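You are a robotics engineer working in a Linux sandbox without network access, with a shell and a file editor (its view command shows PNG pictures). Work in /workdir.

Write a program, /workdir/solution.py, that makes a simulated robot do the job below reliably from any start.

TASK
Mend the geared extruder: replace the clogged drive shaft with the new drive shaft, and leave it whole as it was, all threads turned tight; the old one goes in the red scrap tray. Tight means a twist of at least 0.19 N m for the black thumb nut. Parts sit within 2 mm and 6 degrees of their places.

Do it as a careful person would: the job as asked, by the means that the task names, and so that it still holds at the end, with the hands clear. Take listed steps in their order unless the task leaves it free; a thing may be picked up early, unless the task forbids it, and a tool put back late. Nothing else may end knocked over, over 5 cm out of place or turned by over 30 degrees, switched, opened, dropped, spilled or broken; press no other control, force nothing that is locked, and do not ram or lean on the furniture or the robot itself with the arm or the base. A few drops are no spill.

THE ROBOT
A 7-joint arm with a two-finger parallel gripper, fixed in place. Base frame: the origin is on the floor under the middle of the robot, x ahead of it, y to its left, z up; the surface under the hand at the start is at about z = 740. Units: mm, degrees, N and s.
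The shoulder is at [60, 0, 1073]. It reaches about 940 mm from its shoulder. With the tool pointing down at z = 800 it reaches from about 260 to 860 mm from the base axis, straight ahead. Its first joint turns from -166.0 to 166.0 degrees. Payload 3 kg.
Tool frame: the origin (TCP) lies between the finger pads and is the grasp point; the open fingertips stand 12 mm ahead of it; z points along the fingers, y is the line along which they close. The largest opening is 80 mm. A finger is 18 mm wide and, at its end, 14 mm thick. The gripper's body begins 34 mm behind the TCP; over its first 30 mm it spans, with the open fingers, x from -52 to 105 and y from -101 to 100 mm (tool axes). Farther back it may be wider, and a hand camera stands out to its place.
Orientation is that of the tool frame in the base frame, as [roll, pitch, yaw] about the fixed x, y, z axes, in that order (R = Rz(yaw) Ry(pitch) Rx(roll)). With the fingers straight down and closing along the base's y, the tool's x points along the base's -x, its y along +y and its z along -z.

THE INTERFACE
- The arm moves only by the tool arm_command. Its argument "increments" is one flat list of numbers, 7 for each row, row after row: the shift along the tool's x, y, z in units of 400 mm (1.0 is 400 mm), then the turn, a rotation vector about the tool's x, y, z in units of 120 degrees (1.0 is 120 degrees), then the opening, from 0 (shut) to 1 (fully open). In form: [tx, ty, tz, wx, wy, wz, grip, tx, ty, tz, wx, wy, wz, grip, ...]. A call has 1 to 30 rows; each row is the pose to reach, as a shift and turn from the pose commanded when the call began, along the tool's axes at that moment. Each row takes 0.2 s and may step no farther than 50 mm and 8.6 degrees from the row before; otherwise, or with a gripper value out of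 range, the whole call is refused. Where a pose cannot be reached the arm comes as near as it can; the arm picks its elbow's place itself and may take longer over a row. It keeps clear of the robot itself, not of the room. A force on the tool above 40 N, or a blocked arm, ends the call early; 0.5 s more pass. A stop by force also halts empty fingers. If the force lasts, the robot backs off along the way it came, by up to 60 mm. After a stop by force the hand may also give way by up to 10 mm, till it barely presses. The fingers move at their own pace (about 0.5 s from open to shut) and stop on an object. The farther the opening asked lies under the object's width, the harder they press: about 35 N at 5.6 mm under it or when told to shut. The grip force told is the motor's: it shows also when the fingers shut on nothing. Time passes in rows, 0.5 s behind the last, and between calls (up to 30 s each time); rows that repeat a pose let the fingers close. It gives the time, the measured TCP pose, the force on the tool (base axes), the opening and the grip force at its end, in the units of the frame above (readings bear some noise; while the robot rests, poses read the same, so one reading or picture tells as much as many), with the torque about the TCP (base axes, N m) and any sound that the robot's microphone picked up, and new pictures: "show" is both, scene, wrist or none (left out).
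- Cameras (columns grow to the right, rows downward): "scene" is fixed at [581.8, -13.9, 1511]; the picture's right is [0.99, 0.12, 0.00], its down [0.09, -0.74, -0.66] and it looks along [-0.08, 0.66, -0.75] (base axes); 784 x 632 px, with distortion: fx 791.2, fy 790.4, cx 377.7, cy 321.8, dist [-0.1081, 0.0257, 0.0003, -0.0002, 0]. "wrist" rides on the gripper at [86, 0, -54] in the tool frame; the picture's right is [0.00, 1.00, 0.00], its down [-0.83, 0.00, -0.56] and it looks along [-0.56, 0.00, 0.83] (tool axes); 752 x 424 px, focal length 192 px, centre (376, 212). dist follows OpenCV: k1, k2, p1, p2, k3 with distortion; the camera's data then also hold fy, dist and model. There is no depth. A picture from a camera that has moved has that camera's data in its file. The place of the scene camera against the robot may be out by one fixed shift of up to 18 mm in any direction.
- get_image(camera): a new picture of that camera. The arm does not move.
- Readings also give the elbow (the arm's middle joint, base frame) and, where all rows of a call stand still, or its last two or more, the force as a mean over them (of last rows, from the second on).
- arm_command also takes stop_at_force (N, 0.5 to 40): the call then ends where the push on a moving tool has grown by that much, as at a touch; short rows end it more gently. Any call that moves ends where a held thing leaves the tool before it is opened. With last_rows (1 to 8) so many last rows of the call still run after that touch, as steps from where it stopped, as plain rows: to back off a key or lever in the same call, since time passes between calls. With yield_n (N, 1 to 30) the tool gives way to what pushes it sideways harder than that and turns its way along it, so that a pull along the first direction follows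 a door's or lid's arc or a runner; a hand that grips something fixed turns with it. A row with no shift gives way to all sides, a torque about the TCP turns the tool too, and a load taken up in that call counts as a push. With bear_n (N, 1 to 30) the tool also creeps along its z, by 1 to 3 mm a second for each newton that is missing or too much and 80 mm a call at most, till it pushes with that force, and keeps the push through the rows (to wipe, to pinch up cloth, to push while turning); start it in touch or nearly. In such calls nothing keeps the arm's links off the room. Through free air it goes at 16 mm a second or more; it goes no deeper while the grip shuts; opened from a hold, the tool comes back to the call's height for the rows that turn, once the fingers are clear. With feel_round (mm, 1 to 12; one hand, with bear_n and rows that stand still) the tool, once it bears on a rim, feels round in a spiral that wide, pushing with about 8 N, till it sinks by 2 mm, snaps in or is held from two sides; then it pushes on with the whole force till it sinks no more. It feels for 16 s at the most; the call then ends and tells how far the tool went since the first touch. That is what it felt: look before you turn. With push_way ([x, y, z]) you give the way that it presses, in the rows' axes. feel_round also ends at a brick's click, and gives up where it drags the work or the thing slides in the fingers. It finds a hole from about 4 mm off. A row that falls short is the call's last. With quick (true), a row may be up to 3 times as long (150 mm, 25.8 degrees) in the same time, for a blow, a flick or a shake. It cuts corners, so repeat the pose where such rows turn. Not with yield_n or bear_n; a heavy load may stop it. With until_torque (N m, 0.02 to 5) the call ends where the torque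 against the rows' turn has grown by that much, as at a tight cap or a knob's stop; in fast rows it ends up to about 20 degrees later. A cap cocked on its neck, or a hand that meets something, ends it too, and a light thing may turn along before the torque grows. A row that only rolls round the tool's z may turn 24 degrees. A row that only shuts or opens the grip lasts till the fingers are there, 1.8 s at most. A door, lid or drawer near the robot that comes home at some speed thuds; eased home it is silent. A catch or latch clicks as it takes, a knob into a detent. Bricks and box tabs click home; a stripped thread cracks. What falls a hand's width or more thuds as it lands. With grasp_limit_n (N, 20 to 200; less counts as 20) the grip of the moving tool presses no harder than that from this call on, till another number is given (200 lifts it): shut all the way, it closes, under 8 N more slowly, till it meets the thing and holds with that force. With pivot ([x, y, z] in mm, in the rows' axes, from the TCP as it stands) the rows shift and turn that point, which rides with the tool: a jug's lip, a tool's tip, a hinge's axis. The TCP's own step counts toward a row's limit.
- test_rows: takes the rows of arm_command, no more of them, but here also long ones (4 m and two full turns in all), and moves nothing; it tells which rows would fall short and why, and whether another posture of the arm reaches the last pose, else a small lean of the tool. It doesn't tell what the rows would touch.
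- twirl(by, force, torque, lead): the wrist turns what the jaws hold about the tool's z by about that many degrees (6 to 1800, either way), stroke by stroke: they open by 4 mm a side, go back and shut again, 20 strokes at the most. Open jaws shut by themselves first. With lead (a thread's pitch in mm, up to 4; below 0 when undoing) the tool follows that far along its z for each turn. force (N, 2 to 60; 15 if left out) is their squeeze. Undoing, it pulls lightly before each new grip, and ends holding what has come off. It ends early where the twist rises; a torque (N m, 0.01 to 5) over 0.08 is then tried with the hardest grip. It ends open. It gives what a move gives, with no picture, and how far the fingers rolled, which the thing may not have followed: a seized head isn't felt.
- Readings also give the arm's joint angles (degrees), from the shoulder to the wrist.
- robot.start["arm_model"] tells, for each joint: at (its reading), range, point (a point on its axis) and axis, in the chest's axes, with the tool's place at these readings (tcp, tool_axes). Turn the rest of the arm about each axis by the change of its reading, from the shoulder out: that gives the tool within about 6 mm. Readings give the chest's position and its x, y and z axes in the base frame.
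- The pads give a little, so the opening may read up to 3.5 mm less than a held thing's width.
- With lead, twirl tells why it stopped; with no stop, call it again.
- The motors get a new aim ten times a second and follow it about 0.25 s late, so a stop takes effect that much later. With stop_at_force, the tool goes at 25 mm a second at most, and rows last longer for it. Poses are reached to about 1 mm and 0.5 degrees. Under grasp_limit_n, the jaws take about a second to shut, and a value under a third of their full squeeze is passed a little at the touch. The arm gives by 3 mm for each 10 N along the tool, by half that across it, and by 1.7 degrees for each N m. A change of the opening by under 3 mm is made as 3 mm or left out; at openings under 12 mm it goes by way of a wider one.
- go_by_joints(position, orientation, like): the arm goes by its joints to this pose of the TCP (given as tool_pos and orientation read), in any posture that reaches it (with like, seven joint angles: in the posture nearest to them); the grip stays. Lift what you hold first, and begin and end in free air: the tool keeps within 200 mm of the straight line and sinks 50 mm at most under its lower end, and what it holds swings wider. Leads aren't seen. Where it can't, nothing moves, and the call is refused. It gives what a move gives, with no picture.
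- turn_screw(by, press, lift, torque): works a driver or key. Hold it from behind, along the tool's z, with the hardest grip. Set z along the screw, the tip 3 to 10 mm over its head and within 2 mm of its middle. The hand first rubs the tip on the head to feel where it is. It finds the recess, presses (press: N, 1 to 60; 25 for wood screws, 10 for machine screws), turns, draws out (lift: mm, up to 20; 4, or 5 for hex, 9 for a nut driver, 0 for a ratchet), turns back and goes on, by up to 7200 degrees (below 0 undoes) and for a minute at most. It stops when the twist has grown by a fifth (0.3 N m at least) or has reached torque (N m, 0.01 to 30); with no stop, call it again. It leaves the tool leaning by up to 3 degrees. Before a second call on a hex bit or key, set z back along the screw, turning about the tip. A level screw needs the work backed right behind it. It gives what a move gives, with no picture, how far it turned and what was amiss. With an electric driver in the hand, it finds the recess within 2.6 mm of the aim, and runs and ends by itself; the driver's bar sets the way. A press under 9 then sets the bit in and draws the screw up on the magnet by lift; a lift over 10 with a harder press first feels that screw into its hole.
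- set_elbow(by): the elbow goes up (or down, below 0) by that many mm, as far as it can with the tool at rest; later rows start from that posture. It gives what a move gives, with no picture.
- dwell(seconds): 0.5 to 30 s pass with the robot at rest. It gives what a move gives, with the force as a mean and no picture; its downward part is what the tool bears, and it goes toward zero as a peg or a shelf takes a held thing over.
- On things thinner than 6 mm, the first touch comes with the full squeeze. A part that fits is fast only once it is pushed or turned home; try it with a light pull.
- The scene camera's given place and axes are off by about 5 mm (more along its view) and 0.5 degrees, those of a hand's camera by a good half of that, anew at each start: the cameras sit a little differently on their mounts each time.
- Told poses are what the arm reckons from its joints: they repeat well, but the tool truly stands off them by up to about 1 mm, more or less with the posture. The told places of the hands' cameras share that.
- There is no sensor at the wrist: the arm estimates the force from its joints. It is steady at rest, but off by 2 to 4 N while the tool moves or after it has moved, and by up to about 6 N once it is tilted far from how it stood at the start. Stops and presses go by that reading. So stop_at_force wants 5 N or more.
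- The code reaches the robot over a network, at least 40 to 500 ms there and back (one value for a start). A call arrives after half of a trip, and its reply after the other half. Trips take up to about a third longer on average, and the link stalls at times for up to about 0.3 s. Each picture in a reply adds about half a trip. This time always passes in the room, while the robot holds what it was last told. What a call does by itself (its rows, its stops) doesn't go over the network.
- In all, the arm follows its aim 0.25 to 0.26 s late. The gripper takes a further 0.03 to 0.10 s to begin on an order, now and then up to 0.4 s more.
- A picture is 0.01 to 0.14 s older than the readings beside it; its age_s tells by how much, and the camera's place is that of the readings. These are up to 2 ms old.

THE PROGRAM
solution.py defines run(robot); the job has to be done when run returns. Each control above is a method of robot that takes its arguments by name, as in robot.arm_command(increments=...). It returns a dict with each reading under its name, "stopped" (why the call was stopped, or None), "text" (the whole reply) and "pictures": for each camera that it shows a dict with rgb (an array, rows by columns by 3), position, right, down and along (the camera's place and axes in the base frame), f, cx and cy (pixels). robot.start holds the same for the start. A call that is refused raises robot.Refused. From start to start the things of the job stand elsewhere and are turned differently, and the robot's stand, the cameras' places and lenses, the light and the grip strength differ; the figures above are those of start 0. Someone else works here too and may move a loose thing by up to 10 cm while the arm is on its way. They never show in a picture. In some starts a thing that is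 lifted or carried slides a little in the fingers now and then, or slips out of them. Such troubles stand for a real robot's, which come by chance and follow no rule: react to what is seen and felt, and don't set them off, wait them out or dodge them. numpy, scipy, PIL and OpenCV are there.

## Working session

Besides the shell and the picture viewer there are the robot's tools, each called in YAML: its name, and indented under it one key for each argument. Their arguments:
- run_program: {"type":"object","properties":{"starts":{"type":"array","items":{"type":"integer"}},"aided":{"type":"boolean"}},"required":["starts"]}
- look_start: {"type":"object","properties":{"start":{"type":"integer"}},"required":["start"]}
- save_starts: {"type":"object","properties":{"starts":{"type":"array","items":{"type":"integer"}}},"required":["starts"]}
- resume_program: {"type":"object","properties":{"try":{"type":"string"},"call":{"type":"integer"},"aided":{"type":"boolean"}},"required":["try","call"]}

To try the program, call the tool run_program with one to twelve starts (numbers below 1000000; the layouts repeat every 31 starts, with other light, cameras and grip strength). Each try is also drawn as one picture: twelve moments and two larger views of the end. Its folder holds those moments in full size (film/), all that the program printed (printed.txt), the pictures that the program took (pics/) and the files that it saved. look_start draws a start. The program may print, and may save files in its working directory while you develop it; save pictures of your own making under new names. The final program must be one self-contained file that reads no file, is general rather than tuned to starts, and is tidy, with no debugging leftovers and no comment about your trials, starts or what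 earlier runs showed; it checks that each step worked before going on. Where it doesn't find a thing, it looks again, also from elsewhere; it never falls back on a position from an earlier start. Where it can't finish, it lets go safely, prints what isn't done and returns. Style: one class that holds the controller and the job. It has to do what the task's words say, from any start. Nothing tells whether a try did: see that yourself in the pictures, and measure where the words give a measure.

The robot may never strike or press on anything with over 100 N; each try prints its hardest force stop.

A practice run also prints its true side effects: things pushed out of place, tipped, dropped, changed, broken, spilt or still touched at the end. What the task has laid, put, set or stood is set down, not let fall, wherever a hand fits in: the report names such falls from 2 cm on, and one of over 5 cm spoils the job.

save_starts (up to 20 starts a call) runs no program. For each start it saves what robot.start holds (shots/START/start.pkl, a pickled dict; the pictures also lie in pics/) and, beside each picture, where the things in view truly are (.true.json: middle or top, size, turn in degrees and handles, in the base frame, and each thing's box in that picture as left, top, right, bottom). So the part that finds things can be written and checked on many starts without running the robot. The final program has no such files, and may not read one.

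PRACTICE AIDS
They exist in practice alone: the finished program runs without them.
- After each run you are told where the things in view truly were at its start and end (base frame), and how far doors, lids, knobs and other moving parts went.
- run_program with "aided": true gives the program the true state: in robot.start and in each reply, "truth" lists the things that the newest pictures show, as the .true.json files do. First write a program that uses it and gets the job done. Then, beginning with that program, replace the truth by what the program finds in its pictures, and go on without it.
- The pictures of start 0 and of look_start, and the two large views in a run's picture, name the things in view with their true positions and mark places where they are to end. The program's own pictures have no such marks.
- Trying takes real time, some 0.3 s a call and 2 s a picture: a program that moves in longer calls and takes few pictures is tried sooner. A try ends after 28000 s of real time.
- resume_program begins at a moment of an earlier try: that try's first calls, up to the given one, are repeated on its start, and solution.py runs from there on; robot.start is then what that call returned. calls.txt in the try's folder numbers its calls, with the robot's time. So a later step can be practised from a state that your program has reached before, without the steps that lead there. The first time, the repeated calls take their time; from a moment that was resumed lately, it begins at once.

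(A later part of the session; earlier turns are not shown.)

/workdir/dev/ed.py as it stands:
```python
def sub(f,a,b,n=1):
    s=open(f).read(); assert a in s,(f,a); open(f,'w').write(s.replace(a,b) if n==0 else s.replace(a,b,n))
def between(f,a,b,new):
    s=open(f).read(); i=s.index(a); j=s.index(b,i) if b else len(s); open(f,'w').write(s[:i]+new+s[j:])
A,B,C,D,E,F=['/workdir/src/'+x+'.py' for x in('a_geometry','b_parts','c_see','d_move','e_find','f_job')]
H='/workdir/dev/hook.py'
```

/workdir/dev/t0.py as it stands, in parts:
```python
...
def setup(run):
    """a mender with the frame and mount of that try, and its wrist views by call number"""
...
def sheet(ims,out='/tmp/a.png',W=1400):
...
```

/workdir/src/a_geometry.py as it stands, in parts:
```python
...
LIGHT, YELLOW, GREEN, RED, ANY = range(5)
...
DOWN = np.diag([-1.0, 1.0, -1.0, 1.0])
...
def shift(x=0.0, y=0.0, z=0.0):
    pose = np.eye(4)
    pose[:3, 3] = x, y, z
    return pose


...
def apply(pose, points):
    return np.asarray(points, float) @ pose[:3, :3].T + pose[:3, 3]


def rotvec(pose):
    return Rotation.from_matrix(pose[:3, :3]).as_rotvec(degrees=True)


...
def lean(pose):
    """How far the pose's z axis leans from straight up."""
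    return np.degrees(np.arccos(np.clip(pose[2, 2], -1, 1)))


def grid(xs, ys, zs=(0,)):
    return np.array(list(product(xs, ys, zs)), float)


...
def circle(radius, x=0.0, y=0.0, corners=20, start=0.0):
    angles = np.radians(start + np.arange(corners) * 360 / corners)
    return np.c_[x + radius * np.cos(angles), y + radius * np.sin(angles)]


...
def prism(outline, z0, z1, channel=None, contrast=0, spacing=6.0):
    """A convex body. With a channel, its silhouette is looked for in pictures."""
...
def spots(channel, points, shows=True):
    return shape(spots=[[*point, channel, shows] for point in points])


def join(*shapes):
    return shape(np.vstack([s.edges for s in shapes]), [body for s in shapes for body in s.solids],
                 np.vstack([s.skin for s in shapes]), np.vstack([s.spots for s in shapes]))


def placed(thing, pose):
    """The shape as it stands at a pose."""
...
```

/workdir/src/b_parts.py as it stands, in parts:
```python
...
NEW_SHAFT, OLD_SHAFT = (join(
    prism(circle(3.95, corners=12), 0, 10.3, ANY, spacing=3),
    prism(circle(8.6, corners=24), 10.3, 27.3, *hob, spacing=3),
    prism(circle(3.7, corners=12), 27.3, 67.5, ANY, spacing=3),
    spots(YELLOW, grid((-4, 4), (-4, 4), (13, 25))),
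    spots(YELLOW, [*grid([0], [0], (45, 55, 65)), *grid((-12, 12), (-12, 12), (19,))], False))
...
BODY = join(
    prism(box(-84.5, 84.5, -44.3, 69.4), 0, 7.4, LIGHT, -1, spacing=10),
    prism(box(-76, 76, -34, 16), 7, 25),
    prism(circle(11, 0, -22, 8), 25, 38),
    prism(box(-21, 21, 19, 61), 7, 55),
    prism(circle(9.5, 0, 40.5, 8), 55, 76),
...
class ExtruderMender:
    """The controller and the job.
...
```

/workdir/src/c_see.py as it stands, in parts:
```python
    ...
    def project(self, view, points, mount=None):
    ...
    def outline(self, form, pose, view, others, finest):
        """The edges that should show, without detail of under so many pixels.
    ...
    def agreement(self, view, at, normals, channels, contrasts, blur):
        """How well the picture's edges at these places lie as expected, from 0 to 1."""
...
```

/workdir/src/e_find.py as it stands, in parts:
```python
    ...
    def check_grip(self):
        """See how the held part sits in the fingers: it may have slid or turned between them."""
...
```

```bash
cd /workdir/dev; cat t4.py; echo ------; cat t7.py; echo -----; ./lg 028_start0 150 | sed -n 1,140p
```

```text
from t0 import *
from scipy.ndimage import map_coordinates as mc
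m,V=setup('027_start16')
def strength(thing,T,v,occ=[]):
    P,n,ch,con=m.outline(thing,T,v,occ,0)
    if not len(P): return 0
    at=m.project(v,P)[None]+np.array([-.5,.5])[:,None,None]*n
    pr=np.stack([mc(v.rgb[...,c],[at[...,1],at[...,0]],order=1,mode='nearest') for c in range(3)],-1)
    return (norm(pr[1]-pr[0],axis=1)*m.agreement(v,at.mean(0),n,ch,con,0.7)).sum()/100
def nut(g):
    o=cogs(12,g['r0'],g['r1'],[(-g['a'],0),(-g['b'],1),(g['b'],1),(g['a'],0)])
    e=prism(o,g['z0'],g['z1'],LIGHT,-1,spacing=4).edges; e=e[np.abs(e[:,5])<.5]
    return join(shape(e),prism(circle(g['r0']+.3),g['z0'],g['z1']),prism(circle(g['rb']),0,g['z0']),marking(circle(g['ro'],corners=16),g['z1'],YELLOW,1))
g=dict(r0=12.4,r1=13.5,a=.38,b=.1,z0=5,z1=14.8,rb=8,ro=5)
D=[[V[30],m.frame@shift(-61.5,0,56),None],[V[50],m.frame@shift(61.5,0,56),None]]+[[V[k],V[k].tool@inv(shift(z=14)@DOWN),V[k].tool] for k in(43,63)]+[[V[k],m.frame@shift(x,0,56),None] for k in(5,8,10,14) for x in(-61.5,61.5)]
for it in range(5):
    sc=[]; N=nut(g)
    for d in D:
        f=[m.fit(N,d[1]@turn(z=y)@shift(z=z),[d[0]],[],(1,1,0,0,0,4) if d[2] is None else (.1,.3,3,0,0,4),d[2]) for y in (range(-15,15,5) if it==0 else [0]) for z in((0,2) if it==0 and d[2] is not None else (0,))]
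        s,d[1]=max(f,key=lambda x:x[0]); sc.append(s)
    for k,w in dict(r0=.6,r1=.6,a=.08,b=.07,z0=1.5,z1=.6,ro=.4).items():
        xs=g[k]+np.linspace(-w,w,13); f=np.array([sum(strength(nut({**g,k:x}),d[1],d[0]) for d in (D if k!='z1' else D[4:])) for x in xs])
        wt=np.maximum(f-(f.max()-.15*np.ptp(f)),0); g[k]=round(float((xs*wt).sum()/wt.sum()),2)
    g['a']=min(g['a'],.41); g['b']=max(g['b'],.08)
    print(g,np.round(sc,2))
for d in D: print((inv(m.frame)@d[1])[:3,3] if d[2] is None else ((inv(d[2])@d[1])[:3,3],(inv(d[2])@m.fit(nut(g),d[1],[d[0]],[],(2,.3,3,0,0,4),d[2])[1])[:3,3]),round(wrap(bearing((inv(m.frame)@d[1])[:2,0]),30),1),end=' ')
sheet([draw(m,[(nut(g),d[1])],d[0],5,6) for d in D[:7]])
------
from t0 import *
ims=[]
for run,ks in (('028_start0',(107,113)),('028_start1',(106,116)),('028_start16',None)):
    m,V=setup(run)
    if ks is None: ks=[int(l.split()[0]) for l in open(f'/workdir/runs/{run}/log.txt') if 'GRIP new' in l][:1]
    for k in ks:
        v=V[k]; T=v.tool@inv(shift(z=56)@DOWN) if v.opening<10 else m.frame@shift(z=16)
        ims.append(draw(m,[(NEW_SHAFT,T)],v,6,10))
    print(run,[o['gripper_force'] for n,k,o in records(run) if n=='arm_command' and o['gripper_force']>5][:3])
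sheet(ims)
-----
1 t10 swing_to>swing go_by [ 0.7 -170. 259.9] q7 3.8 F [0.9, 0.4, 0.9] op 80.0 
12 t31 low [-0.7 0.2 79.6] q7 3.6 F [0.3, -0.1, 2.7] op 36.0 TOUCH 
13 t32 SPOT scrap tray [0.12, 0.09, 0.1, 0.1, 0.08, 0.11, 0.08, 0.11] [202. -57.7 0. ] yaw 177.3 lean 0.0 err [ -2.7 -72.6 13.2] true yaw 0 tilt 0
13 t32 SPOT scrap tray [0.66, 0.66, 0.65, 0.66, 0.61, 0.59, 0.61, 0.65] [205.4 15.4 0. ] yaw -0.4 lean 0.0 err [ 0.8 0.4 13.2] true yaw 0 tilt 0
13 t32 SPOT scrap tray [0.04, 0.03, 0.04, 0.04, 0.02, 0.03, 0.04, 0.04] [-140. -7.9 0. ] yaw 95.5 lean 0.0 err [-344.6 -22.9 13.2] true yaw 0 tilt 0
13 t32 SPOT scrap tray [0.54, 0.54, 0.54, 0.25, 0.23, 0.32, 0.34, 0.32] [204.6 15.5 0. ] yaw 0.1 lean 0.0 err [-0. 0.5 13.2] true yaw 0 tilt 0
13 t32 SPOT new shaft [0.54, 0.39, 0.43, 0.4, 0.4, 0.25, 0.23, 0.25] [-166. -99.4 0. ] yaw -0.0 lean 0.0 err [ 0.3 1.6 -0.3] true yaw 19 tilt 0
13 t32 SPOT new shaft [0.11, 0.04, 0.0, 0.05, 0.24, 0.16, 0.0, 0.0] [271.8 -13.9 10.2] yaw 19.9 lean 93.6 err [405.7 75.5 -26.8] true yaw 19 tilt 0
13 t32 SPOT new shaft [0.25, 0.3, 0.16, 0.23, 0.23, 0.29, 0.29, 0.2] [-119.9 -19.2 10.2] yaw -52.0 lean 92.1 err [ 25. 108.8 -25.9] true yaw 19 tilt 0
13 t32 SPOT new shaft [0.0, 0.19, 0.0, 0.2, 0.0, 0.0, 0.13, 0.0] [276.7 -40.1 10.2] yaw -2.0 lean 93.4 err [408.7 61.5 -26.6] true yaw 19 tilt 0
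13 t32 FRAME [558.96 558.41 740.2 ] -45.1 [-0.44 1.57 3.06 0.05 -0.08 0.17]
13 t32 CARRY big gear park
16 t63 CONFIRM big gear [0.54, 0.54, 0.54, 0.54] [-0.3 -0.6 56. ] yaw 0.0 lean 0.0 err [ 0.1 -1. 0.7] true yaw 0 tilt 0
18 t68 low [-0.2 -0.9 81.2] q7 3.7 F [0.0, 0.1, 2.0] op 36.0 
23 t74 GRIP big gear [0.42, 0.18, 0.29, 0.42, 0.41] moved [ 0.3 -0.1 1.7] [-0.1 0.3 -4.3] err [ 0.5 -0.9 0.1] true yaw 4 tilt 0
25 t78 low [ 0.1 -104.9 26.5] q7 9.0 F [0.1, -1.5, 2.0] op 21.1 TOUCH 
27 t81 CARRY left nut park
30 t84 CONFIRM left nut [0.51, 0.5, 0.51, 0.49] [-62.1 -0.6 56. ] yaw -1.4 lean 0.0 err [-0.2 -0.2 0.7] true yaw 0 tilt 0
32 t89 low [-62.3 -0.3 70.2] q7 9.3 F [0.5, -0.9, 0.7] op 40.9 
33 t154 pick>unscrew twirl [-62.7 -0. 73. ] q7 -194.7 F [0.8, -1.3, 1.3] op 41.5 ['rolled: -940.0']
34 t226 pick>unscrew twirl [-62.5 -0.2 77. ] q7 -194.5 F [-0.1, -1.0, 1.0] op 41.5 ['rolled: -900.0']
35 t257 pick>unscrew twirl [-62.3 0. 83.4] q7 -194.8 F [0.1, -0.1, 0.0] op 26.4 it has come off its thread and is still held ['rolled: -360.0']
41 t268 GRIP left nut [0.51, 0.51, 0.5, 0.47, 0.49] moved [-0.3 -0.1 2.3] [ 0. -0.7 2. ] err [-0.2 0.1 -0.5] true yaw -143 tilt 1
43 t273 low [ -80.2 -120.3 16.1] q7 -21.7 F [0.0, -0.5, 0.7] op 26.4 TOUCH 
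45 t275 CARRY right nut park
48 t278 CONFIRM right nut [0.53, 0.52, 0.55, 0.52] [61.8 0. 56. ] yaw 1.4 lean 0.0 err [0.7 0.2 0.7] true yaw 0 tilt 0
50 t284 low [62. 1.2 69.7] q7 0.8 F [-0.2, 0.2, 2.0] op 41.2 
51 t350 pick>unscrew twirl [61.4 -0. 72.4] q7 -193.5 F [1.1, 0.4, 0.0] op 41.5 ['rolled: -930.0']
52 t423 pick>unscrew twirl [61.5 0.3 75.6] q7 -193.4 F [0.7, -1.0, 0.5] op 41.5 ['rolled: -900.0']
53 t453 pick>unscrew twirl [61.8 -0.3 82.3] q7 -193.9 F [0.5, 0.5, -0.1] op 26.4 it has come off its thread and is still held ['rolled: -360.0']
59 t464 GRIP right nut [0.33, 0.35, 0.34, 0.22, 0.35] moved [ 0. -0.3 2.3] [ 0.1 -0.8 -2.1] err [-0.2 -0.1 -0.6] true yaw 155 tilt 1
61 t468 low [ 79.9 -89. 15.7] q7 2.3 F [0.1, 0.7, 0.0] op 26.4 TOUCH 
63 t471 CARRY bearing cover park
67 t477 CONFIRM bearing cover [0.66, 0.66, 0.65, 0.66] [ 0. -0.2 46. ] yaw 0.1 lean 0.0 err [ 0.4 -0.7 0.2] true yaw 0 tilt 0
69 t482 low [-36.2 -0.5 59. ] q7 -73.3 F [0.3, -0.6, 1.6] op 46.2 
74 t496 GRIP bearing cover [0.67, 0.64, 0.22, 0.66, 0.1] moved [-0.1 -0.4 0.2] [ 0. -0.3 -0.2] err [ 0.4 -0.2 -0.2] true yaw 0 tilt 0
76 t500 low [ -36.5 -180.4 13. ] q7 -61.8 F [0.1, -0.9, 1.6] op 31.6 TOUCH 
78 t503 CARRY clogged shaft scrap
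81 t507 CONFIRM clogged shaft [0.48, 0.48] [-0.3 0.5 16. ] yaw -0.0 lean 0.0 err [-0.6 0.7 0.7] true yaw 0 tilt 0
83 t512 low [-0.4 0.2 71.6] q7 -6.7 F [0.0, 0.2, 0.5] op 21.7 
88 t519 CONFIRM scrap tray [0.6, 0.63, 0.64, 0.64] [204.8 17.4 0. ] yaw 0.1 lean 0.0 err [ 0.1 2.4 13.2] true yaw 0 tilt 0
90 t521 GRIP clogged shaft [0.5, 0.49, 0.48, 0.49, 0.45] moved [ 0.1 -0.1 0.5] [0.1 0.5 0. ] err [-0.1 0.8 0.3] true yaw -9 tilt 35
92 t527 low [205.1 17.3 51.5] q7 -15.4 F [0.8, 0.4, 1.8] op 6.2 TOUCH 
97 t532 SPOT clogged shaft [0.42, 0.32, 0.29, 0.26, 0.3, 0.23, 0.23, 0.24] [206.4 50.6 10.3] yaw 89.6 lean 92.3 err [ 0.2 1.2 -3.9] true yaw 0 tilt 90
97 t532 CARRY new shaft fit_shaft
100 t540 CONFIRM new shaft [0.51, 0.51] [-166.1 -100.4 0. ] yaw -0.0 lean 0.0 err [ 0.3 0.6 -0.3] true yaw 19 tilt 0
102 t544 low [-165.5 -100.5 56.3] q7 -1.9 F [0.9, 0.1, 1.2] op 21.4 
107 t551 GRIP new shaft [0.42, 0.39, 0.3, 0.35, 0.4] moved [ 0.1 -0.1 -0.5] [0.1 1.4 0.1] err [-0. -0.1 0.4] true yaw 14 tilt 0
110 t556 low [-0.1 -0.4 71.7] q7 -5.9 F [0.2, -0.4, 4.4] op 6.2 
113 t559 CONFIRM new shaft [0.48, 0.47] [ 0. 0.5 16. ] yaw -15.0 lean 0.0 err [0.4 0. 0.7] true yaw 14 tilt 0
113 t559 CARRY bearing cover fit_cover
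116 t564 CONFIRM bearing cover [0.66, 0.66, 0.66, 0.67] [ -0.3 -180.1 0. ] yaw -0.1 lean 0.0 err [ 0.4 -0.2 0.2] true yaw 0 tilt 0
118 t569 low [ -36.1 -180.3 13.5] q7 -60.6 F [0.0, 0.4, 0.9] op 46.2 
122 t574 GRIP bearing cover [0.64, 0.64, 0.62, 0.64, 0.32] moved [ 0.1 -0.2 0.1] [ 0. -0.5 -0. ] err [ 0.4 -0.5 -0.4] true yaw 0 tilt 0
125 t581 low [-35.7 -0.3 59.7] q7 -71.9 F [0.5, 1.3, 2.5] op 31.6 TOUCH 
128 t584 CONFIRM bearing cover [0.66, 0.66, 0.65, 0.66] [-0.2 -0.2 46. ] yaw -0.1 lean 0.0 err [ 0.2 -0.7 0.2] true yaw 0 tilt 0
128 t584 CARRY left nut fit_nut
131 t588 CONFIRM left nut [0.63, 0.63, 0.64, 0.65] [ -79.7 -120.3 0. ] yaw 39.4 lean 0.0 err [0.4 0.3 0.7] true yaw -141 tilt 0
133 t594 low [ -79.5 -120.5 13.8] q7 -1.5 F [0.3, 1.0, 1.4] op 40.6 
137 t599 GRIP left nut [0.38, 0.4, 0.24, 0.39, 0.24] moved [-0.1 -0.2 -0.2] [ 0. -0. -0.3] err [-0.1 0.3 0.5] true yaw -150 tilt 1
140 t603 low [-62.4 -0.9 75.7] q7 0.1 F [-1.0, -0.3, 3.7] op 25.7 
143 t606 CONFIRM left nut [0.6, 0.6, 0.6, 0.59] [-61.9 -0.6 62. ] yaw 28.4 lean 0.0 err [ 0. -0.2 0.7] true yaw -151 tilt 0
146 t608 CONFIRM left nut [0.6, 0.6, 0.6, 0.6] [-62. -0.6 62. ] yaw 29.5 lean 0.0 err [-0.1 -0.2 0.7] true yaw -151 tilt 0
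148 t613 low [-61.7 -0.6 76.2] q7 0.5 F [0.5, 0.2, 1.1] op 40.9 
149 t675 run>tighten twirl [-62.2 -0.1 73.5] q7 101.7 F [0.2, 0.1, 0.6] op 40.9 ['rolled: 1010.0']
150 t736 run>tighten twirl [-63.4 -0.9 71.6] q7 102.5 F [0.5, 0.9, 0.5] op 40.9 ['rolled: 900.0']
151 t770 run>tighten twirl [-62.5 -0.4 72. ] q7 -29.3 F [0.6, 0.2, 0.0] op 40.9 TORQUE ['rolled: 260.0']
152 t785 run>tighten twirl [-62.7 -0.7 72. ] q7 30.9 F [-0.1, -0.4, 0.0] op 40.9 TORQUE ['rolled: 63.0']
153 t815 run>tighten twirl [-62.1 -0.3 71.7] q7 -79.1 F [-0.9, -0.7, 0.8] op 40.9 TORQUE ['rolled: 60.0']
154 t849 run>tighten twirl [-63. 0.1 71.4] q7 -42.9 F [0.2, 0.4, 0.3] op 40.3 TORQUE ['rolled: 205.0']
155 t862 run>tighten twirl [-62.8 0.4 71.4] q7 -22.6 F [0.5, 0.7, 1.0] op 40.9 TORQUE ['rolled: 23.0']
157 t863 CONFIRM left nut [0.57, 0.58, 0.59, 0.58] [-62. -0.5 56. ] yaw -5.0 lean 0.0 err [-0.1 -0.2 0.7] true yaw 174 tilt 0
157 t863 CARRY right nut fit_nut
160 t867 CONFIRM right nut [0.61, 0.61, 0.62, 0.61] [ 80.1 -90.1 0. ] yaw 3.0 lean 0.0 err [-0.3 -0.2 0.7] true yaw 152 tilt 0
162 t872 low [ 79.8 -90.5 14.2] q7 2.1 F [0.9, 1.3, 0.4] op 40.9 
166 t876 GRIP right nut [0.37, 0.37, 0.36, 0.32, 0.32] moved [ 0. -0.2 0.7] [ 0.1 -0.4 0.7] err [ 0.5 0.2 -0.8] true yaw 150 tilt 0
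169 t881 low [61.4 -0.6 76.3] q7 3.9 F [-0.2, -0.4, 3.6] op 26.4 
172 t884 CONFIRM right nut [0.61, 0.61, 0.6, 0.61] [61.9 -0.3 62. ] yaw -0.2 lean 0.0 err [ 0.8 -0.1 0.7] true yaw 150 tilt 0
175 t886 CONFIRM right nut [0.61, 0.61, 0.6, 0.62] [62.1 -0.3 62. ] yaw -1.1 lean 0.0 err [ 0.9 -0.2 0.7] true yaw 150 tilt 0
177 t891 low [61.9 -0.6 75.8] q7 3.4 F [-0.6, 0.6, 0.6] op 41.5 
178 t953 run>tighten twirl [61.5 0.1 72.9] q7 105.1 F [0.2, 1.4, 0.2] op 41.5 ['rolled: 1010.0']
179 t1013 run>tighten twirl [61.9 -0.2 71.8] q7 105.7 F [0.6, 0.6, 0.4] op 41.5 ['rolled: 900.0']
180 t1075 run>tighten twirl [60.7 0.3 71.2] q7 100.5 F [-0.4, 0.2, 1.3] op 40.9 ['rolled: 499.0']
181 t1106 run>tighten twirl [61.6 -0.4 71.4] q7 1.5 F [0.2, 0.3, 0.5] op 40.3 TORQUE ['rolled: 61.0']
182 t1118 run>tighten twirl [61.7 -0.2 71.4] q7 4.3 F [0.5, 0.6, 0.6] op 41.5 TORQUE ['rolled: 2.0']
184 t1119 CONFIRM right nut [0.59, 0.57, 0.59, 0.57] [61.9 -0.4 56. ] yaw -6.5 lean 0.0 err [ 0.8 -0.2 0.7] true yaw 115 tilt 0
184 t1119 CARRY big gear fit_gear
187 t1122 CONFIRM big gear [0.53, 0.53, 0.53, 0.53] [ 0.5 -104. 0. ] yaw -0.3 lean 0.0 err [ 0. -0.5 0.7] true yaw 0 tilt 0
189 t1128 low [ 0.6 -103.9 25. ] q7 12.0 F [0.6, 0.8, 1.3] op 36.3 
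193 t1133 GRIP big gear [0.43, 0.42, 0.43, 0.31, 0.38] moved [ 0.2 -0.2 -0.2] [-0. 0.6 -0.5] err [-0.4 -0.9 -0.3] true yaw 0 tilt 0
195 t1136 low [ -0.5 0.2 107. ] q7 8.7 F [-0.3, 0.8, 0.0] op 21.1 TOUCH 
198 t1140 low [-1. -0.3 98.7] q7 1.3 F [-0.1, 0.4, 0.6] op 21.1 
200 t1144 low [-0.4 -0.4 80.8] q7 9.0 F [0.0, 0.3, 3.0] op 21.1 
203 t1146 CONFIRM big gear [0.52, 0.51, 0.51, 0.51] [ 0.3 -0.5 56. ] yaw 0.1 lean 0.0 err [ 0.7 -0.9 0.7] true yaw 0 tilt 0
```

```bash
cd /workdir/dev; cat > t8.py <<'E'
from t0 import *
ims=[]
for run,k in (('028_start0',107),('028_start1',106),('028_start16',106),('028_start0',90)):
    m,V=setup(run); v=V[k]; T=v.tool@inv(shift(z=56)@DOWN)
    P=m.project(v,apply(T,[(0,0,0),(0,0,69)])); print(P, [t for t in v.truth if 'shaft' in t['name']][:2])
    im=v.rgb[130:330,336:416]
    ims.append(cv2.resize((255*(im.clip(0,255)/255)**.6).astype('u1'),None,fx=4.3,fy=4.3,interpolation=cv2.INTER_CUBIC))
sheet(ims)
E
python3 t8.py
```

```text
[[374.12 226.57]
 [373.33 330.28]] [{'name': 'new drive shaft', 'centre': [559.0, 558.0, 831.0], 'size': [18.0, 18.0, 69.0], 'yaw': -31.0, 'tilt': 0, 'foot_top_z': [796.0, 866.0]}, {'name': 'clogged drive shaft', 'centre': [715.0, 423.0, 753.0], 'size': [18.0, 18.0, 69.0], 'yaw': -45.0, 'tilt': 90, 'foot_top_z': [743.0, 763.0]}]
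[[380.27 221.89]
 [383.71 320.94]] [{'name': 'new drive shaft', 'centre': [488.0, -629.0, 831.0], 'size': [18.0, 18.0, 69.0], 'yaw': -150.0, 'tilt': 0, 'foot_top_z': [796.0, 865.0]}, {'name': 'clogged drive shaft', 'centre': [353.0, -787.0, 753.0], 'size': [18.0, 18.0, 69.0], 'yaw': -134.0, 'tilt': 90, 'foot_top_z': [742.0, 764.0]}]
[[375.76 227.17]
 [376.46 321.09]] [{'name': 'new drive shaft', 'centre': [100.0, 690.0, 830.0], 'size': [18.0, 18.0, 69.0], 'yaw': 119.0, 'tilt': 0, 'foot_top_z': [796.0, 865.0]}, {'name': 'clogged drive shaft', 'centre': [304.0, 703.0, 753.0], 'size': [18.0, 18.0, 69.0], 'yaw': -1.0, 'tilt': 90, 'foot_top_z': [742.0, 764.0]}]
[[373.84 226.59]
 [372.92 331.18]] [{'name': 'new drive shaft', 'centre': [370.0, 605.0, 775.0], 'size': [18.0, 18.0, 69.0], 'yaw': -26.0, 'tilt': 0, 'foot_top_z': [740.0, 809.0]}, {'name': 'clogged drive shaft', 'centre': [724.0, 433.0, 810.0], 'size': [18.0, 18.0, 69.0], 'yaw': -54.0, 'tilt': 35, 'foot_top_z': [775.0, 844.0]}]
```

View /tmp/a.png

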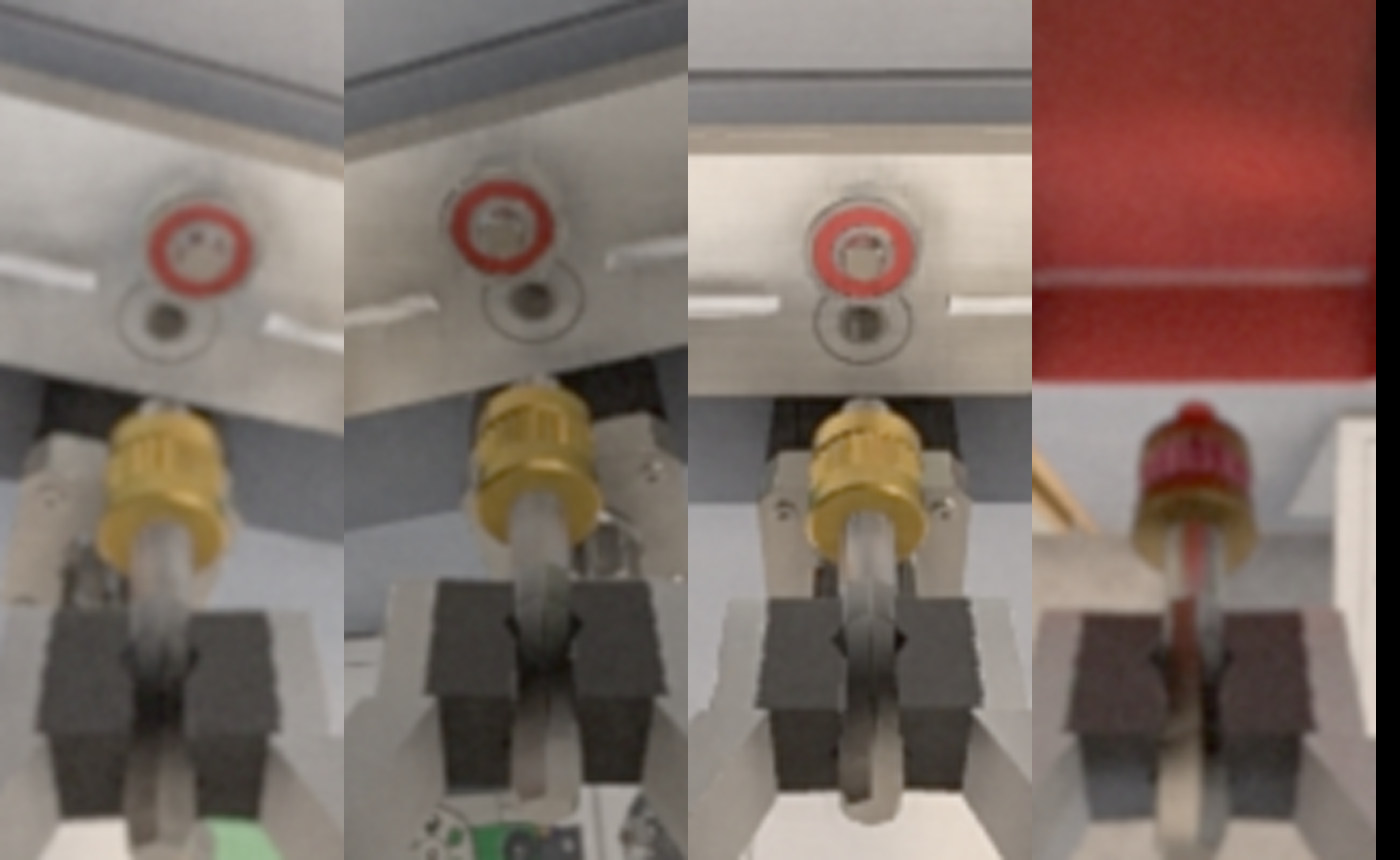

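```bash
cd /workdir/dev; grep -h "new drive" ../runs/028_start{0,1,16}/log.txt ../runs/027_start{0,16}/log.txt| grep "CONFIRM\|GRIP" | cut -c1-170 | awk 'NR<=40'; cat > t9.py <<'E'
from t0 import *
from scipy.ndimage import map_coordinates as mc
def strength(m,thing,T,v,occ=[]):
    P,n,ch,con=m.outline(thing,T,v,occ,0)
    if not len(P): return 0
    at=m.project(v,P)[None]+np.array([-.5,.5])[:,None,None]*n
    pr=np.stack([mc(v.rgb[...,c],[at[...,1],at[...,0]],order=1,mode='nearest') for c in range(3)],-1)
    return (norm(pr[1]-pr[0],axis=1)*m.agreement(v,at.mean(0),n,ch,con,0.7)).sum()/100
def shaft(g):
    return join(prism(circle(g['rt'],corners=24),g['b'],g['z0'],ANY,spacing=2),prism(circle(g['rh'],corners=48),g['z0'],g['z1'],YELLOW,1,spacing=2),
      prism(circle(g['rr'],corners=24),g['z1'],g['top'],ANY,spacing=2))
g0=dict(rt=3.95,b=0,z0=9.5,z1=27.3,rh=8.9,rr=3.9,top=68)
for run,k in (('028_start0',107),('028_start1',106),('028_start16',106)):
    m,V=setup(run); v=V[k]; T=v.tool@inv(shift(z=56)@DOWN); g=dict(g0)
    for it in range(2):
      for key,w in dict(rh=.8,z0=2,z1=2,rr=.6,top=2.5,b=2).items():
        xs=g[key]+np.linspace(-w,w,17); f=np.array([strength(m,shaft({**g,key:x}),T,v) for x in xs])
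        wt=np.maximum(f-(f.max()-.15*np.ptp(f)),1e-9); g[key]=round(float((xs*wt).sum()/wt.sum()),2)
    print(run,g,m.mount)
E
python3 t9.py
```

```text
100 t540 CONFIRM new drive shaft [0.51, 0.51] [-166.1 -100.4    0. ] yaw -0.0 lean 0.0 err [ 0.3  0.6 -0.3] true yaw 19 tilt 0
107 t551 GRIP new drive shaft [0.42, 0.39, 0.3, 0.35, 0.4] moved [ 0.1 -0.1 -0.5] [0.1 1.4 0.1] err [-0.  -0.1  0.4] true yaw 14 tilt 0
113 t559 CONFIRM new drive shaft [0.48, 0.47] [ 0.   0.5 16. ] yaw -15.0 lean 0.0 err [0.4 0.  0.7] true yaw 14 tilt 0
99 t572 CONFIRM new drive shaft [0.53, 0.53] [118.3 -71.7   0. ] yaw 0.0 lean 0.0 err [ 1.   1.9 -0.3] true yaw -5 tilt 0
106 t584 GRIP new drive shaft [0.47, 0.4, 0.35, 0.42, 0.41] moved [ 0.1 -0.1 -0.5] [ 0.2  1.3 -0.4] err [1.  0.6 0.1] true yaw -15 tilt 0
111 t591 GRIP new drive shaft [0.44, 0.47, 0.4, 0.41, 0.39] moved [-0.1 -0.2 -0.4] [ 0.1 -0.7 -1. ] err [0.3 0.6 0.9] true yaw -15 tilt 1
116 t597 GRIP new drive shaft [0.45, 0.5, 0.44, 0.42, 0.44] moved [ 4.  -0.2 -1.8] [-0.2 -3.1 -2.2] err [ 0.1 -2.2  2.4] true yaw -17 tilt 1
121 t604 GRIP new drive shaft [0.5, 0.5, 0.42, 0.47, 0.35] moved [-0. -0. -0.] [-0.   0.2 -1. ] err [ 0.1 -2.2  2.5] true yaw -18 tilt 3
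126 t610 GRIP new drive shaft [0.49, 0.47, 0.41, 0.39, 0.47] moved [-0.1 -0.   0.4] [-0.1  0.3 -0.7] err [-0.1 -1.1  2.2] true yaw -20 tilt 3
131 t617 GRIP new drive shaft [0.5, 0.43, 0.5, 0.39, 0.45] moved [-0.   0.1 -0.1] [-0.1  0.2  1.2] err [-0.2 -2.3  2.2] true yaw -20 tilt 2
136 t624 GRIP new drive shaft [0.49, 0.45, 0.47, 0.41, 0.46] moved [-0.1 -0.1  0.1] [-0.  -0.1 -1.1] err [-0.3 -1.5  2.5] true yaw -19 tilt 3
141 t630 GRIP new drive shaft [0.48, 0.44, 0.41, 0.38, 0.44] moved [ 0.   0.  -0.3] [-0.1  0.3  0.3] err [-0.7 -1.9  3.1] true yaw -20 tilt 3
146 t636 GRIP new drive shaft [0.48, 0.45, 0.42, 0.45, 0.35] moved [ 0.  -0.  -0.1] [-0.   0.3 -0.5] err [ 0.2 -1.9  2.3] true yaw -20 tilt 3
151 t643 GRIP new drive shaft [0.47, 0.45, 0.41, 0.4, 0.45] moved [ 0.   0.1 -0.1] [-0.  -0.1  0.5] err [-0.9 -1.8  2.5] true yaw -21 tilt 2
156 t649 GRIP new drive shaft [0.47, 0.44, 0.44, 0.36, 0.45] moved [-0.  -0.1 -0. ] [ 0.   0.4 -1.5] err [-0.1 -1.6  2.6] true yaw -20 tilt 3
161 t655 GRIP new drive shaft [0.49, 0.46, 0.49, 0.38, 0.45] moved [0.  0.1 0. ] [0.  0.  0.8] err [-0.1 -1.7  2.7] true yaw -21 tilt 3
166 t661 GRIP new drive shaft [0.51, 0.44, 0.47, 0.49, 0.37] moved [-0.  -0.1  0.1] [ 0.   0.2 -1.2] err [ 0.3 -1.3  2.5] true yaw -21 tilt 3
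171 t667 GRIP new drive shaft [0.45, 0.42, 0.45, 0.38, 0.43] moved [-0.   0.1 -0.2] [-0.2 -0.3  2.1] err [-0.2 -2.2  2.8] true yaw -22 tilt 2
176 t673 GRIP new drive shaft [0.48, 0.45, 0.42, 0.47, 0.41] moved [-0.  -0.  -0.1] [ 0.  -0.1 -0.9] err [ 0.1 -1.4  2.3] true yaw -20 tilt 2
181 t680 GRIP new drive shaft [0.48, 0.44, 0.48, 0.39, 0.47] moved [0.  0.  0.2] [-0.   0.  -0.1] err [-0.7 -1.7  2.2] true yaw -20 tilt 3
186 t686 GRIP new drive shaft [0.46, 0.44, 0.46, 0.39, 0.43] moved [ 0.   0.1 -0.3] [-0.   0.1  0.8] err [-0.4 -1.7  2.4] true yaw -21 tilt 2
191 t692 GRIP new drive shaft [0.48, 0.44, 0.48, 0.38, 0.45] moved [ 0.  -0.   0.3] [ 0.  -0.1 -0.2] err [-0.2 -2.3  2.4] true yaw -20 tilt 2
199 t704 GRIP new drive shaft [0.49, 0.53, 0.46, 0.49, 0.39] moved [-0.1 -0.1  0. ] [ 0.1  0.2 -1.1] err [-0.2 -1.6  2.8] true yaw -20 tilt 3
99 t543 CONFIRM new drive shaft [0.46, 0.46] [-230.1  -52.6    0. ] yaw -0.0 lean 0.0 err [-0.5  0.1 -0.2] true yaw 130 tilt 0
106 t556 GRIP new drive shaft [0.41, 0.38, 0.47, 0.38, 0.36] moved [ 3.9  0.5 -2. ] [-0.2 -1.8  4.3] err [-0.7 -2.5  2.6] true yaw 119 tilt 0
111 t561 GRIP new drive shaft [0.46, 0.36, 0.38, 0.44, 0.36] moved [-0.   0.1 -0. ] [0.1 0.8 1.5] err [-0.2 -2.1  2.9] true yaw 124 tilt 2
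116 t567 GRIP new drive shaft [0.47, 0.44, 0.41, 0.42, 0.42] moved [-0.   0.1 -1.1] [0.1 1.3 1.4] err [-0.3 -2.7  3.6] true yaw 125 tilt 2
121 t572 GRIP new drive shaft [0.46, 0.46, 0.42, 0.4, 0.46] moved [-0.  -0.  -0.1] [ 0.1  0.4 -0.9] err [-0.6 -3.5  3.5] true yaw 127 tilt 1
126 t577 GRIP new drive shaft [0.51, 0.5, 0.45, 0.5, 0.42] moved [-0.   0.1  0.7] [ 0.  -0.5  0.9] err [ 0.  -3.1  2.7] true yaw 126 tilt 0
131 t582 GRIP new drive shaft [0.49, 0.47, 0.44, 0.44, 0.41] moved [-0.   0.1 -0.5] [0.  0.4 2.2] err [ 0.2 -2.4  4.1] true yaw 127 tilt 1
136 t588 GRIP new drive shaft [0.44, 0.45, 0.43, 0.46, 0.47] moved [ 0.1 -0.1 -0.1] [ 0.2  1.3 -2.8] err [-0.1 -2.6  4.1] true yaw 130 tilt 2
141 t593 GRIP new drive shaft [0.48, 0.46, 0.48, 0.42, 0.46] moved [-0.1 -0.   0.6] [ 0.  -1.5 -0.3] err [-0.3 -2.   2.2] true yaw 127 tilt 1
146 t599 GRIP new drive shaft [0.48, 0.42, 0.43, 0.46, 0.41] moved [ 0.  0. -1.] [-0.   0.8 -0. ] err [-0.3 -3.3  3.3] true yaw 126 tilt 2
151 t604 GRIP new drive shaft [0.49, 0.41, 0.44, 0.47, 0.47] moved [-0.   0.   1.2] [-0.1 -0.3  0.2] err [ 0.3 -2.9  2.4] true yaw 126 tilt 1
156 t609 GRIP new drive shaft [0.45, 0.39, 0.45, 0.47, 0.38] moved [-0.   0.1  0.1] [-0.  -0.1  0.9] err [-0.2 -2.4  2. ] true yaw 126 tilt 1
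161 t615 GRIP new drive shaft [0.45, 0.43, 0.41, 0.39, 0.37] moved [-0.1  0.   0. ] [ 0.  -0.2  0. ] err [-0.7 -2.8  2.5] true yaw 127 tilt 1
166 t620 GRIP new drive shaft [0.44, 0.43, 0.41, 0.39, 0.46] moved [-0.1 -0.  -0. ] [ 0.   0.  -0.7] err [ 0.3 -2.3  2.8] true yaw 127 tilt 1
171 t625 GRIP new drive shaft [0.49, 0.47, 0.45, 0.44, 0.4] moved [-0.   0.  -0.3] [-0.   0.6  0.6] err [-0.2 -2.5  2.8] true yaw 127 tilt 2
176 t630 GRIP new drive shaft [0.46, 0.46, 0.46, 0.4, 0.46] moved [-0.1 -0.1  0.3] [ 0.1 -0.3 -1.8] err [-0.  -2.4  2.2] true yaw 127 tilt 1
181 t635 GRIP new drive shaft [0.48, 0.46, 0.46, 0.5, 0.42] moved [ 0.   0.  -0.5] [-0.   0.7 -0. ] err [-0.7 -2.8  2.7] true yaw 126 tilt 2
028_start0 {'rt': 3.95, 'b': -0.74, 'z0': 9.43, 'z1': 26.75, 'rh': 9.2, 'rr': 3.21, 'top': 68.04} [-0.44  1.57  3.06  0.05 -0.08  0.17]
028_start1 {'rt': 3.95, 'b': -0.98, 'z0': 8.05, 'z1': 25.84, 'rh': 8.96, 'rr': 3.19, 'top': 67.82} [-1.9  -3.04  0.34 -0.11 -0.02 -0.07]
028_start16 {'rt': 3.95, 'b': -0.56, 'z0': 8.33, 'z1': 25.98, 'rh': 8.96, 'rr': 3.02, 'top': 67.69} [ 4.44 -1.15 -3.63  0.34  0.06  0.18]
```

```bash
cd /workdir/dev; python3 - <<'E'
from ed import *
between(B,"NEW_SHAFT, OLD_SHAFT = (join(","    spots(YELLOW, grid((-4","""NEW_SHAFT, OLD_SHAFT = (join(
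    prism(circle(3.95, corners=12), 0, 9.4, ANY, spacing=3),
    prism(circle(9.05, corners=24), 9.4, 27, *hob, spacing=3),
    prism(circle(3.9, corners=24), 27, 68.6, ANY, spacing=3),
""")
between(E,"        score, pose = max(fits, key=lambda item: item[0] + 0.04","        if score > 0.25","""        score, pose = max(fits, key=lambda item: item[0] + 0.04 * (item is fits[0])
                          - 0.03 * abs((inv(self.tool) @ item[1] @ self.grip)[0, 3]))
""")
E
cat > t10.py <<'E'
from t0 import *
for run in ('028_start0','028_start1','028_start16'):
    m,V=setup(run); ks=[int(l.split()[0]) for l in open(f'/workdir/runs/{run}/log.txt') if 'GRIP new' in l or 'GRIP clog' in l][:9]
    for i,k in enumerate(ks):
        v=V[k]; m.tool=v.tool; m.look=lambda: v; m.held=m.new if i else m.old
        if i<2: m.grip=shift(z=56)@DOWN
        m.held.pose=m.tool@inv(m.grip)
        sc=[]; f=ExtruderMender.fit
        m.fit=lambda *a,**k: (lambda r:(sc.append(round(float(r[0]),2)),r)[1])(f(m,*a,**k))
        m.check_grip(); d=inv(m.grip)@shift(z=56)@DOWN
        t=[t for t in v.truth if ('new drive' if i else 'clogged') in t['name']][0]
        print(run,k,sc,d[:3,3].round(1),rotvec(d).round(1),'lean',round(lean(m.held.pose),1),t['tilt'],((apply(m.held.pose,[0,0,34.5])-t['centre'])@m.tool[:3,:3]).round(1))
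    for l in open(f'/workdir/runs/{run}/log.txt'):
        if 'CONFIRM new' in l or 'CONFIRM clog' in l:
            k=int(l.split()[0]); v=V[k]; th=m.new if 'new' in l else m.old
            t=[t for t in v.truth if ('new drive' if 'new' in l else 'clogged') in t['name']][0]
            P=shift(*t['centre'][:2],m.frame[2,3]+(16 if t['centre'][2]>785 else 0)); m.held=None
            s,p=f(m,th.form,P,[v],placed(BODY,m.frame).solids,(2,2,0,0,0,0)); print('   ',th.name,round(s,2),((p-P)[:3,3]@v.tool[:3,:3]).round(1))
E
python3 t10.py
```

```text
028_start0 90 [0.48, 0.5, 0.46, 0.56, 0.37] [-0.3 -0.1  1.3] [ 0.  -1.9  0.2] lean 36.9 35 [-1.8  0.1  1.4]
028_start0 107 [0.42, 0.4, 0.35, 0.46, 0.45] [-0.1 -0.1 -0.7] [ 0.2  0.7 -0.2] lean 0.7 0 [ 0.  -0.  -0.9]
    clogged drive shaft 0.46 [-1.1  0.4  0. ]
    new drive shaft 0.39 [-1.  -0.5  0. ]
    new drive shaft 0.4 [-0.4 -0.4  0. ]
028_start1 89 [0.56, 0.58, 0.57, 0.45, 0.4] [-0.2 -0.3  1.3] [ 0.3 -0.9 -0.2] lean 35.9 35 [-1.8 -0.4  1.3]
028_start1 106 [0.51, 0.51, 0.39, 0.49, 0.56] [-0.1 -0.1  1.2] [ 0.1 -0.6 -0.2] lean 0.7 0 [-2.3 -0.7  1.4]
028_start1 111 [0.49, 0.47, 0.48, 0.41, 0.48] [-0.3 -0.3  0.9] [ 0.3 -1.6  0.4] lean 2.8 1 [-2.4 -0.1  0.8]
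028_start1 116 [0.51, 0.51, 0.4, 0.5, 0.42] [-0.3 -0.2  1.3] [ 0.2 -1.6  0.3] lean 2.4 1 [-2.5 -0.4  1.3]
028_start1 121 [0.51, 0.51, 0.54, 0.47, 0.41] [-0.3 -0.3  1.3] [ 0.3 -1.   0.3] lean 1.3 3 [-2.2 -0.4  1.3]
028_start1 126 [0.51, 0.5, 0.51, 0.53, 0.44] [-0.4 -0.3  1.6] [ 0.4 -0.7  0.5] lean 1.9 3 [-3.2  0.   1.6]
028_start1 131 [0.52, 0.52, 0.49, 0.53, 0.42] [-0.4 -0.2  1.6] [ 0.1 -0.7  0.1] lean 1.3 2 [-2.2 -0.2  1.6]
028_start1 136 [0.49, 0.49, 0.45, 0.5, 0.44] [-0.5 -0.3  1.7] [ 0.2 -1.2  0.4] lean 1.0 3 [-3.   0.1  1.3]
028_start1 141 [0.53, 0.53, 0.46, 0.52, 0.45] [-0.4 -0.2  1.4] [ 0.1 -0.7  0.3] lean 1.3 3 [-2.3  0.4  0.7]
    clogged drive shaft 0.51 [-1.4 -0.5 -0. ]
    new drive shaft 0.45 [-2.7 -0.6  0. ]
028_start16 89 [0.51, 0.54, 0.45, 0.48, 0.41] [-0.3  0.3  0.5] [-0.4 -2.2 -1.2] lean 37.0 35 [-0.5  0.1 -0.1]
028_start16 106 [0.46, 0.42, 0.48, 0.46, 0.4] [-0.1  0.3  1.4] [-0.3 -0.5 -0.5] lean 0.5 0 [-1.7  0.5  1. ]
028_start16 111 [0.46, 0.42, 0.43, 0.38, 0.41] [-0.2  0.5  1.4] [-0.4 -0.1 -0.7] lean 1.8 2 [-2.2  0.2  0.8]
028_start16 116 [0.47, 0.44, 0.41, 0.44, 0.44] [-0.2  0.7  0. ] [-0.5  1.4 -0.8] lean 2.5 2 [-1.4  0.4 -0.1]
028_start16 121 [0.45, 0.46, 0.49, 0.4, 0.46] [-0.2  0.7 -0.1] [-0.4  1.9 -1. ] lean 2.0 1 [-0.7  1.  -0. ]
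028_start16 126 [0.51, 0.52, 0.5, 0.53, 0.42] [-0.4  0.8  0.9] [-0.4  1.3 -1.2] lean 0.6 0 [-1.2  0.2  0.9]
028_start16 131 [0.48, 0.47, 0.48, 0.47, 0.4] [-0.4  0.9  0.3] [-0.5  2.  -1.2] lean 1.9 1 [-1.7 -0.1 -0.5]
028_start16 136 [0.48, 0.42, 0.49, 0.51, 0.38] [-0.3  0.8 -0.2] [-0.1  3.8 -2.6] lean 3.8 2 [-1.4  0.5 -0.9]
028_start16 141 [0.51, 0.51, 0.51, 0.5, 0.47] [-0.5  0.8  1. ] [ 0.1  1.5 -3.5] lean 0.7 1 [-2.5  0.5  1.5]
    clogged drive shaft 0.56 [-0.3  0.1 -0. ]
    new drive shaft 0.45 [-0.8  0.6 -0. ]
    new drive shaft 0.46 [-0.4  0.1  0. ]
```

```bash
cd /workdir/dev; python3 - <<'E'
from ed import *
between(B,"NEW_SHAFT, OLD_SHAFT = (join(","    spots(YELLOW, grid((-4","""NEW_SHAFT, OLD_SHAFT = (join(
    prism(circle(3.95, corners=12), 0, 8.6, ANY, spacing=3),
    prism(circle(9.05, corners=24), 8.6, 26.2, *hob, spacing=3),
    prism(circle(3.9, corners=24), 26.2, 67.6, ANY, spacing=3),
""")
E
python3 t10.py
```

```text
028_start0 90 [0.48, 0.5, 0.55, 0.45, 0.4] [-0.3 -0.2  0.3] [ 0.  -1.7  0.1] lean 36.7 35 [-1.7  0.1  0.4]
028_start0 107 [0.44, 0.41, 0.36, 0.45, 0.44] [-0.2 -0.1 -0.1] [ 0.2 -1.3  0.2] lean 1.5 0 [-0.9 -0.1 -0.3]
    clogged drive shaft 0.52 [-1.6  0.4  0. ]
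    new drive shaft 0.41 [-1.5 -0.5  0. ]
    new drive shaft 0.42 [-0.7 -0.3  0. ]
028_start1 89 [0.54, 0.58, 0.55, 0.44, 0.37] [-0.2 -0.2  0.4] [ 0.3 -0.7 -0.2] lean 35.7 35 [-1.8 -0.4  0.3]
028_start1 106 [0.55, 0.55, 0.57, 0.49, 0.38] [-0.1 -0.1  0.2] [ 0.2 -0.5 -0.3] lean 0.7 0 [-2.3 -0.8  0.4]
028_start1 111 [0.51, 0.52, 0.42, 0.48, 0.39] [-0.3 -0.3 -0. ] [ 0.4 -1.3  0.1] lean 2.5 1 [-2.3 -0.1 -0.2]
028_start1 116 [0.53, 0.53, 0.4, 0.5, 0.45] [-0.2 -0.2  0.3] [ 0.3 -1.2 -0.1] lean 2.0 1 [-2.3 -0.4  0.3]
028_start1 121 [0.53, 0.53, 0.47, 0.53, 0.44] [-0.3 -0.3  0.3] [ 0.3 -0.9 -0.2] lean 1.3 3 [-2.2 -0.4  0.3]
028_start1 126 [0.53, 0.53, 0.51, 0.52, 0.44] [-0.3 -0.3  0.6] [ 0.4 -0.6  0. ] lean 2.0 3 [-3.1  0.   0.6]
028_start1 131 [0.53, 0.53, 0.51, 0.53, 0.47] [-0.3 -0.2  0.6] [ 0.2 -0.7 -0.3] lean 1.4 2 [-2.1 -0.2  0.6]
028_start1 136 [0.53, 0.53, 0.44, 0.5, 0.44] [-0.4 -0.3  0.7] [ 0.2 -1.1  0. ] lean 1.1 3 [-2.9  0.1  0.3]
028_start1 141 [0.55, 0.49, 0.52, 0.56, 0.45] [-0.3 -0.2  0.3] [ 0.2 -0.5 -0. ] lean 1.5 3 [-2.1  0.3 -0.3]
    clogged drive shaft 0.55 [-1.8 -0.5 -0. ]
    new drive shaft 0.45 [-2.9 -0.6  0. ]
028_start16 89 [0.51, 0.53, 0.46, 0.54, 0.45] [-0.3  0.3 -0.4] [-0.4 -2.1 -1.2] lean 36.9 35 [-0.5  0.1 -1.1]
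028_start16 106 [0.46, 0.43, 0.47, 0.46, 0.42] [-0.1  0.3  0.4] [-0.3 -0.3 -0.4] lean 0.4 0 [-1.6  0.5  0. ]
028_start16 111 [0.48, 0.42, 0.42, 0.41, 0.37] [-0.2  0.5  0.5] [-0.4 -0.1 -0.7] lean 1.8 2 [-2.2  0.2 -0.1]
028_start16 116 [0.45, 0.43, 0.44, 0.41, 0.47] [-0.2  0.6 -0.9] [-0.5  1.6 -0.8] lean 2.7 2 [-1.3  0.4 -1.1]
028_start16 121 [0.44, 0.48, 0.46, 0.45, 0.39] [-0.2  0.6 -1.1] [-0.4  2.2 -1. ] lean 2.2 1 [-0.6  1.  -1. ]
028_start16 126 [0.5, 0.5, 0.5, 0.54, 0.41] [-0.3  0.7 -0.1] [-0.3  1.4 -1.2] lean 0.7 0 [-1.1  0.2 -0.1]
028_start16 131 [0.47, 0.45, 0.48, 0.45, 0.4] [-0.4  0.9 -0.7] [-0.5  2.3 -1. ] lean 2.2 1 [-1.5 -0.1 -1.6]
028_start16 136 [0.45, 0.39, 0.48, 0.51, 0.36] [-0.3  0.8 -1.2] [-0.2  4.1 -2.4] lean 4.1 2 [-1.3  0.5 -1.9]
028_start16 141 [0.52, 0.52, 0.5, 0.42, 0.5] [-0.4  0.8  0. ] [ 0.   1.7 -3.1] lean 0.6 1 [-2.4  0.5  0.5]
    clogged drive shaft 0.59 [-0.7  0.1 -0. ]
    new drive shaft 0.44 [-1.   0.6 -0. ]
    new drive shaft 0.5 [-0.7  0.2  0. ]
```

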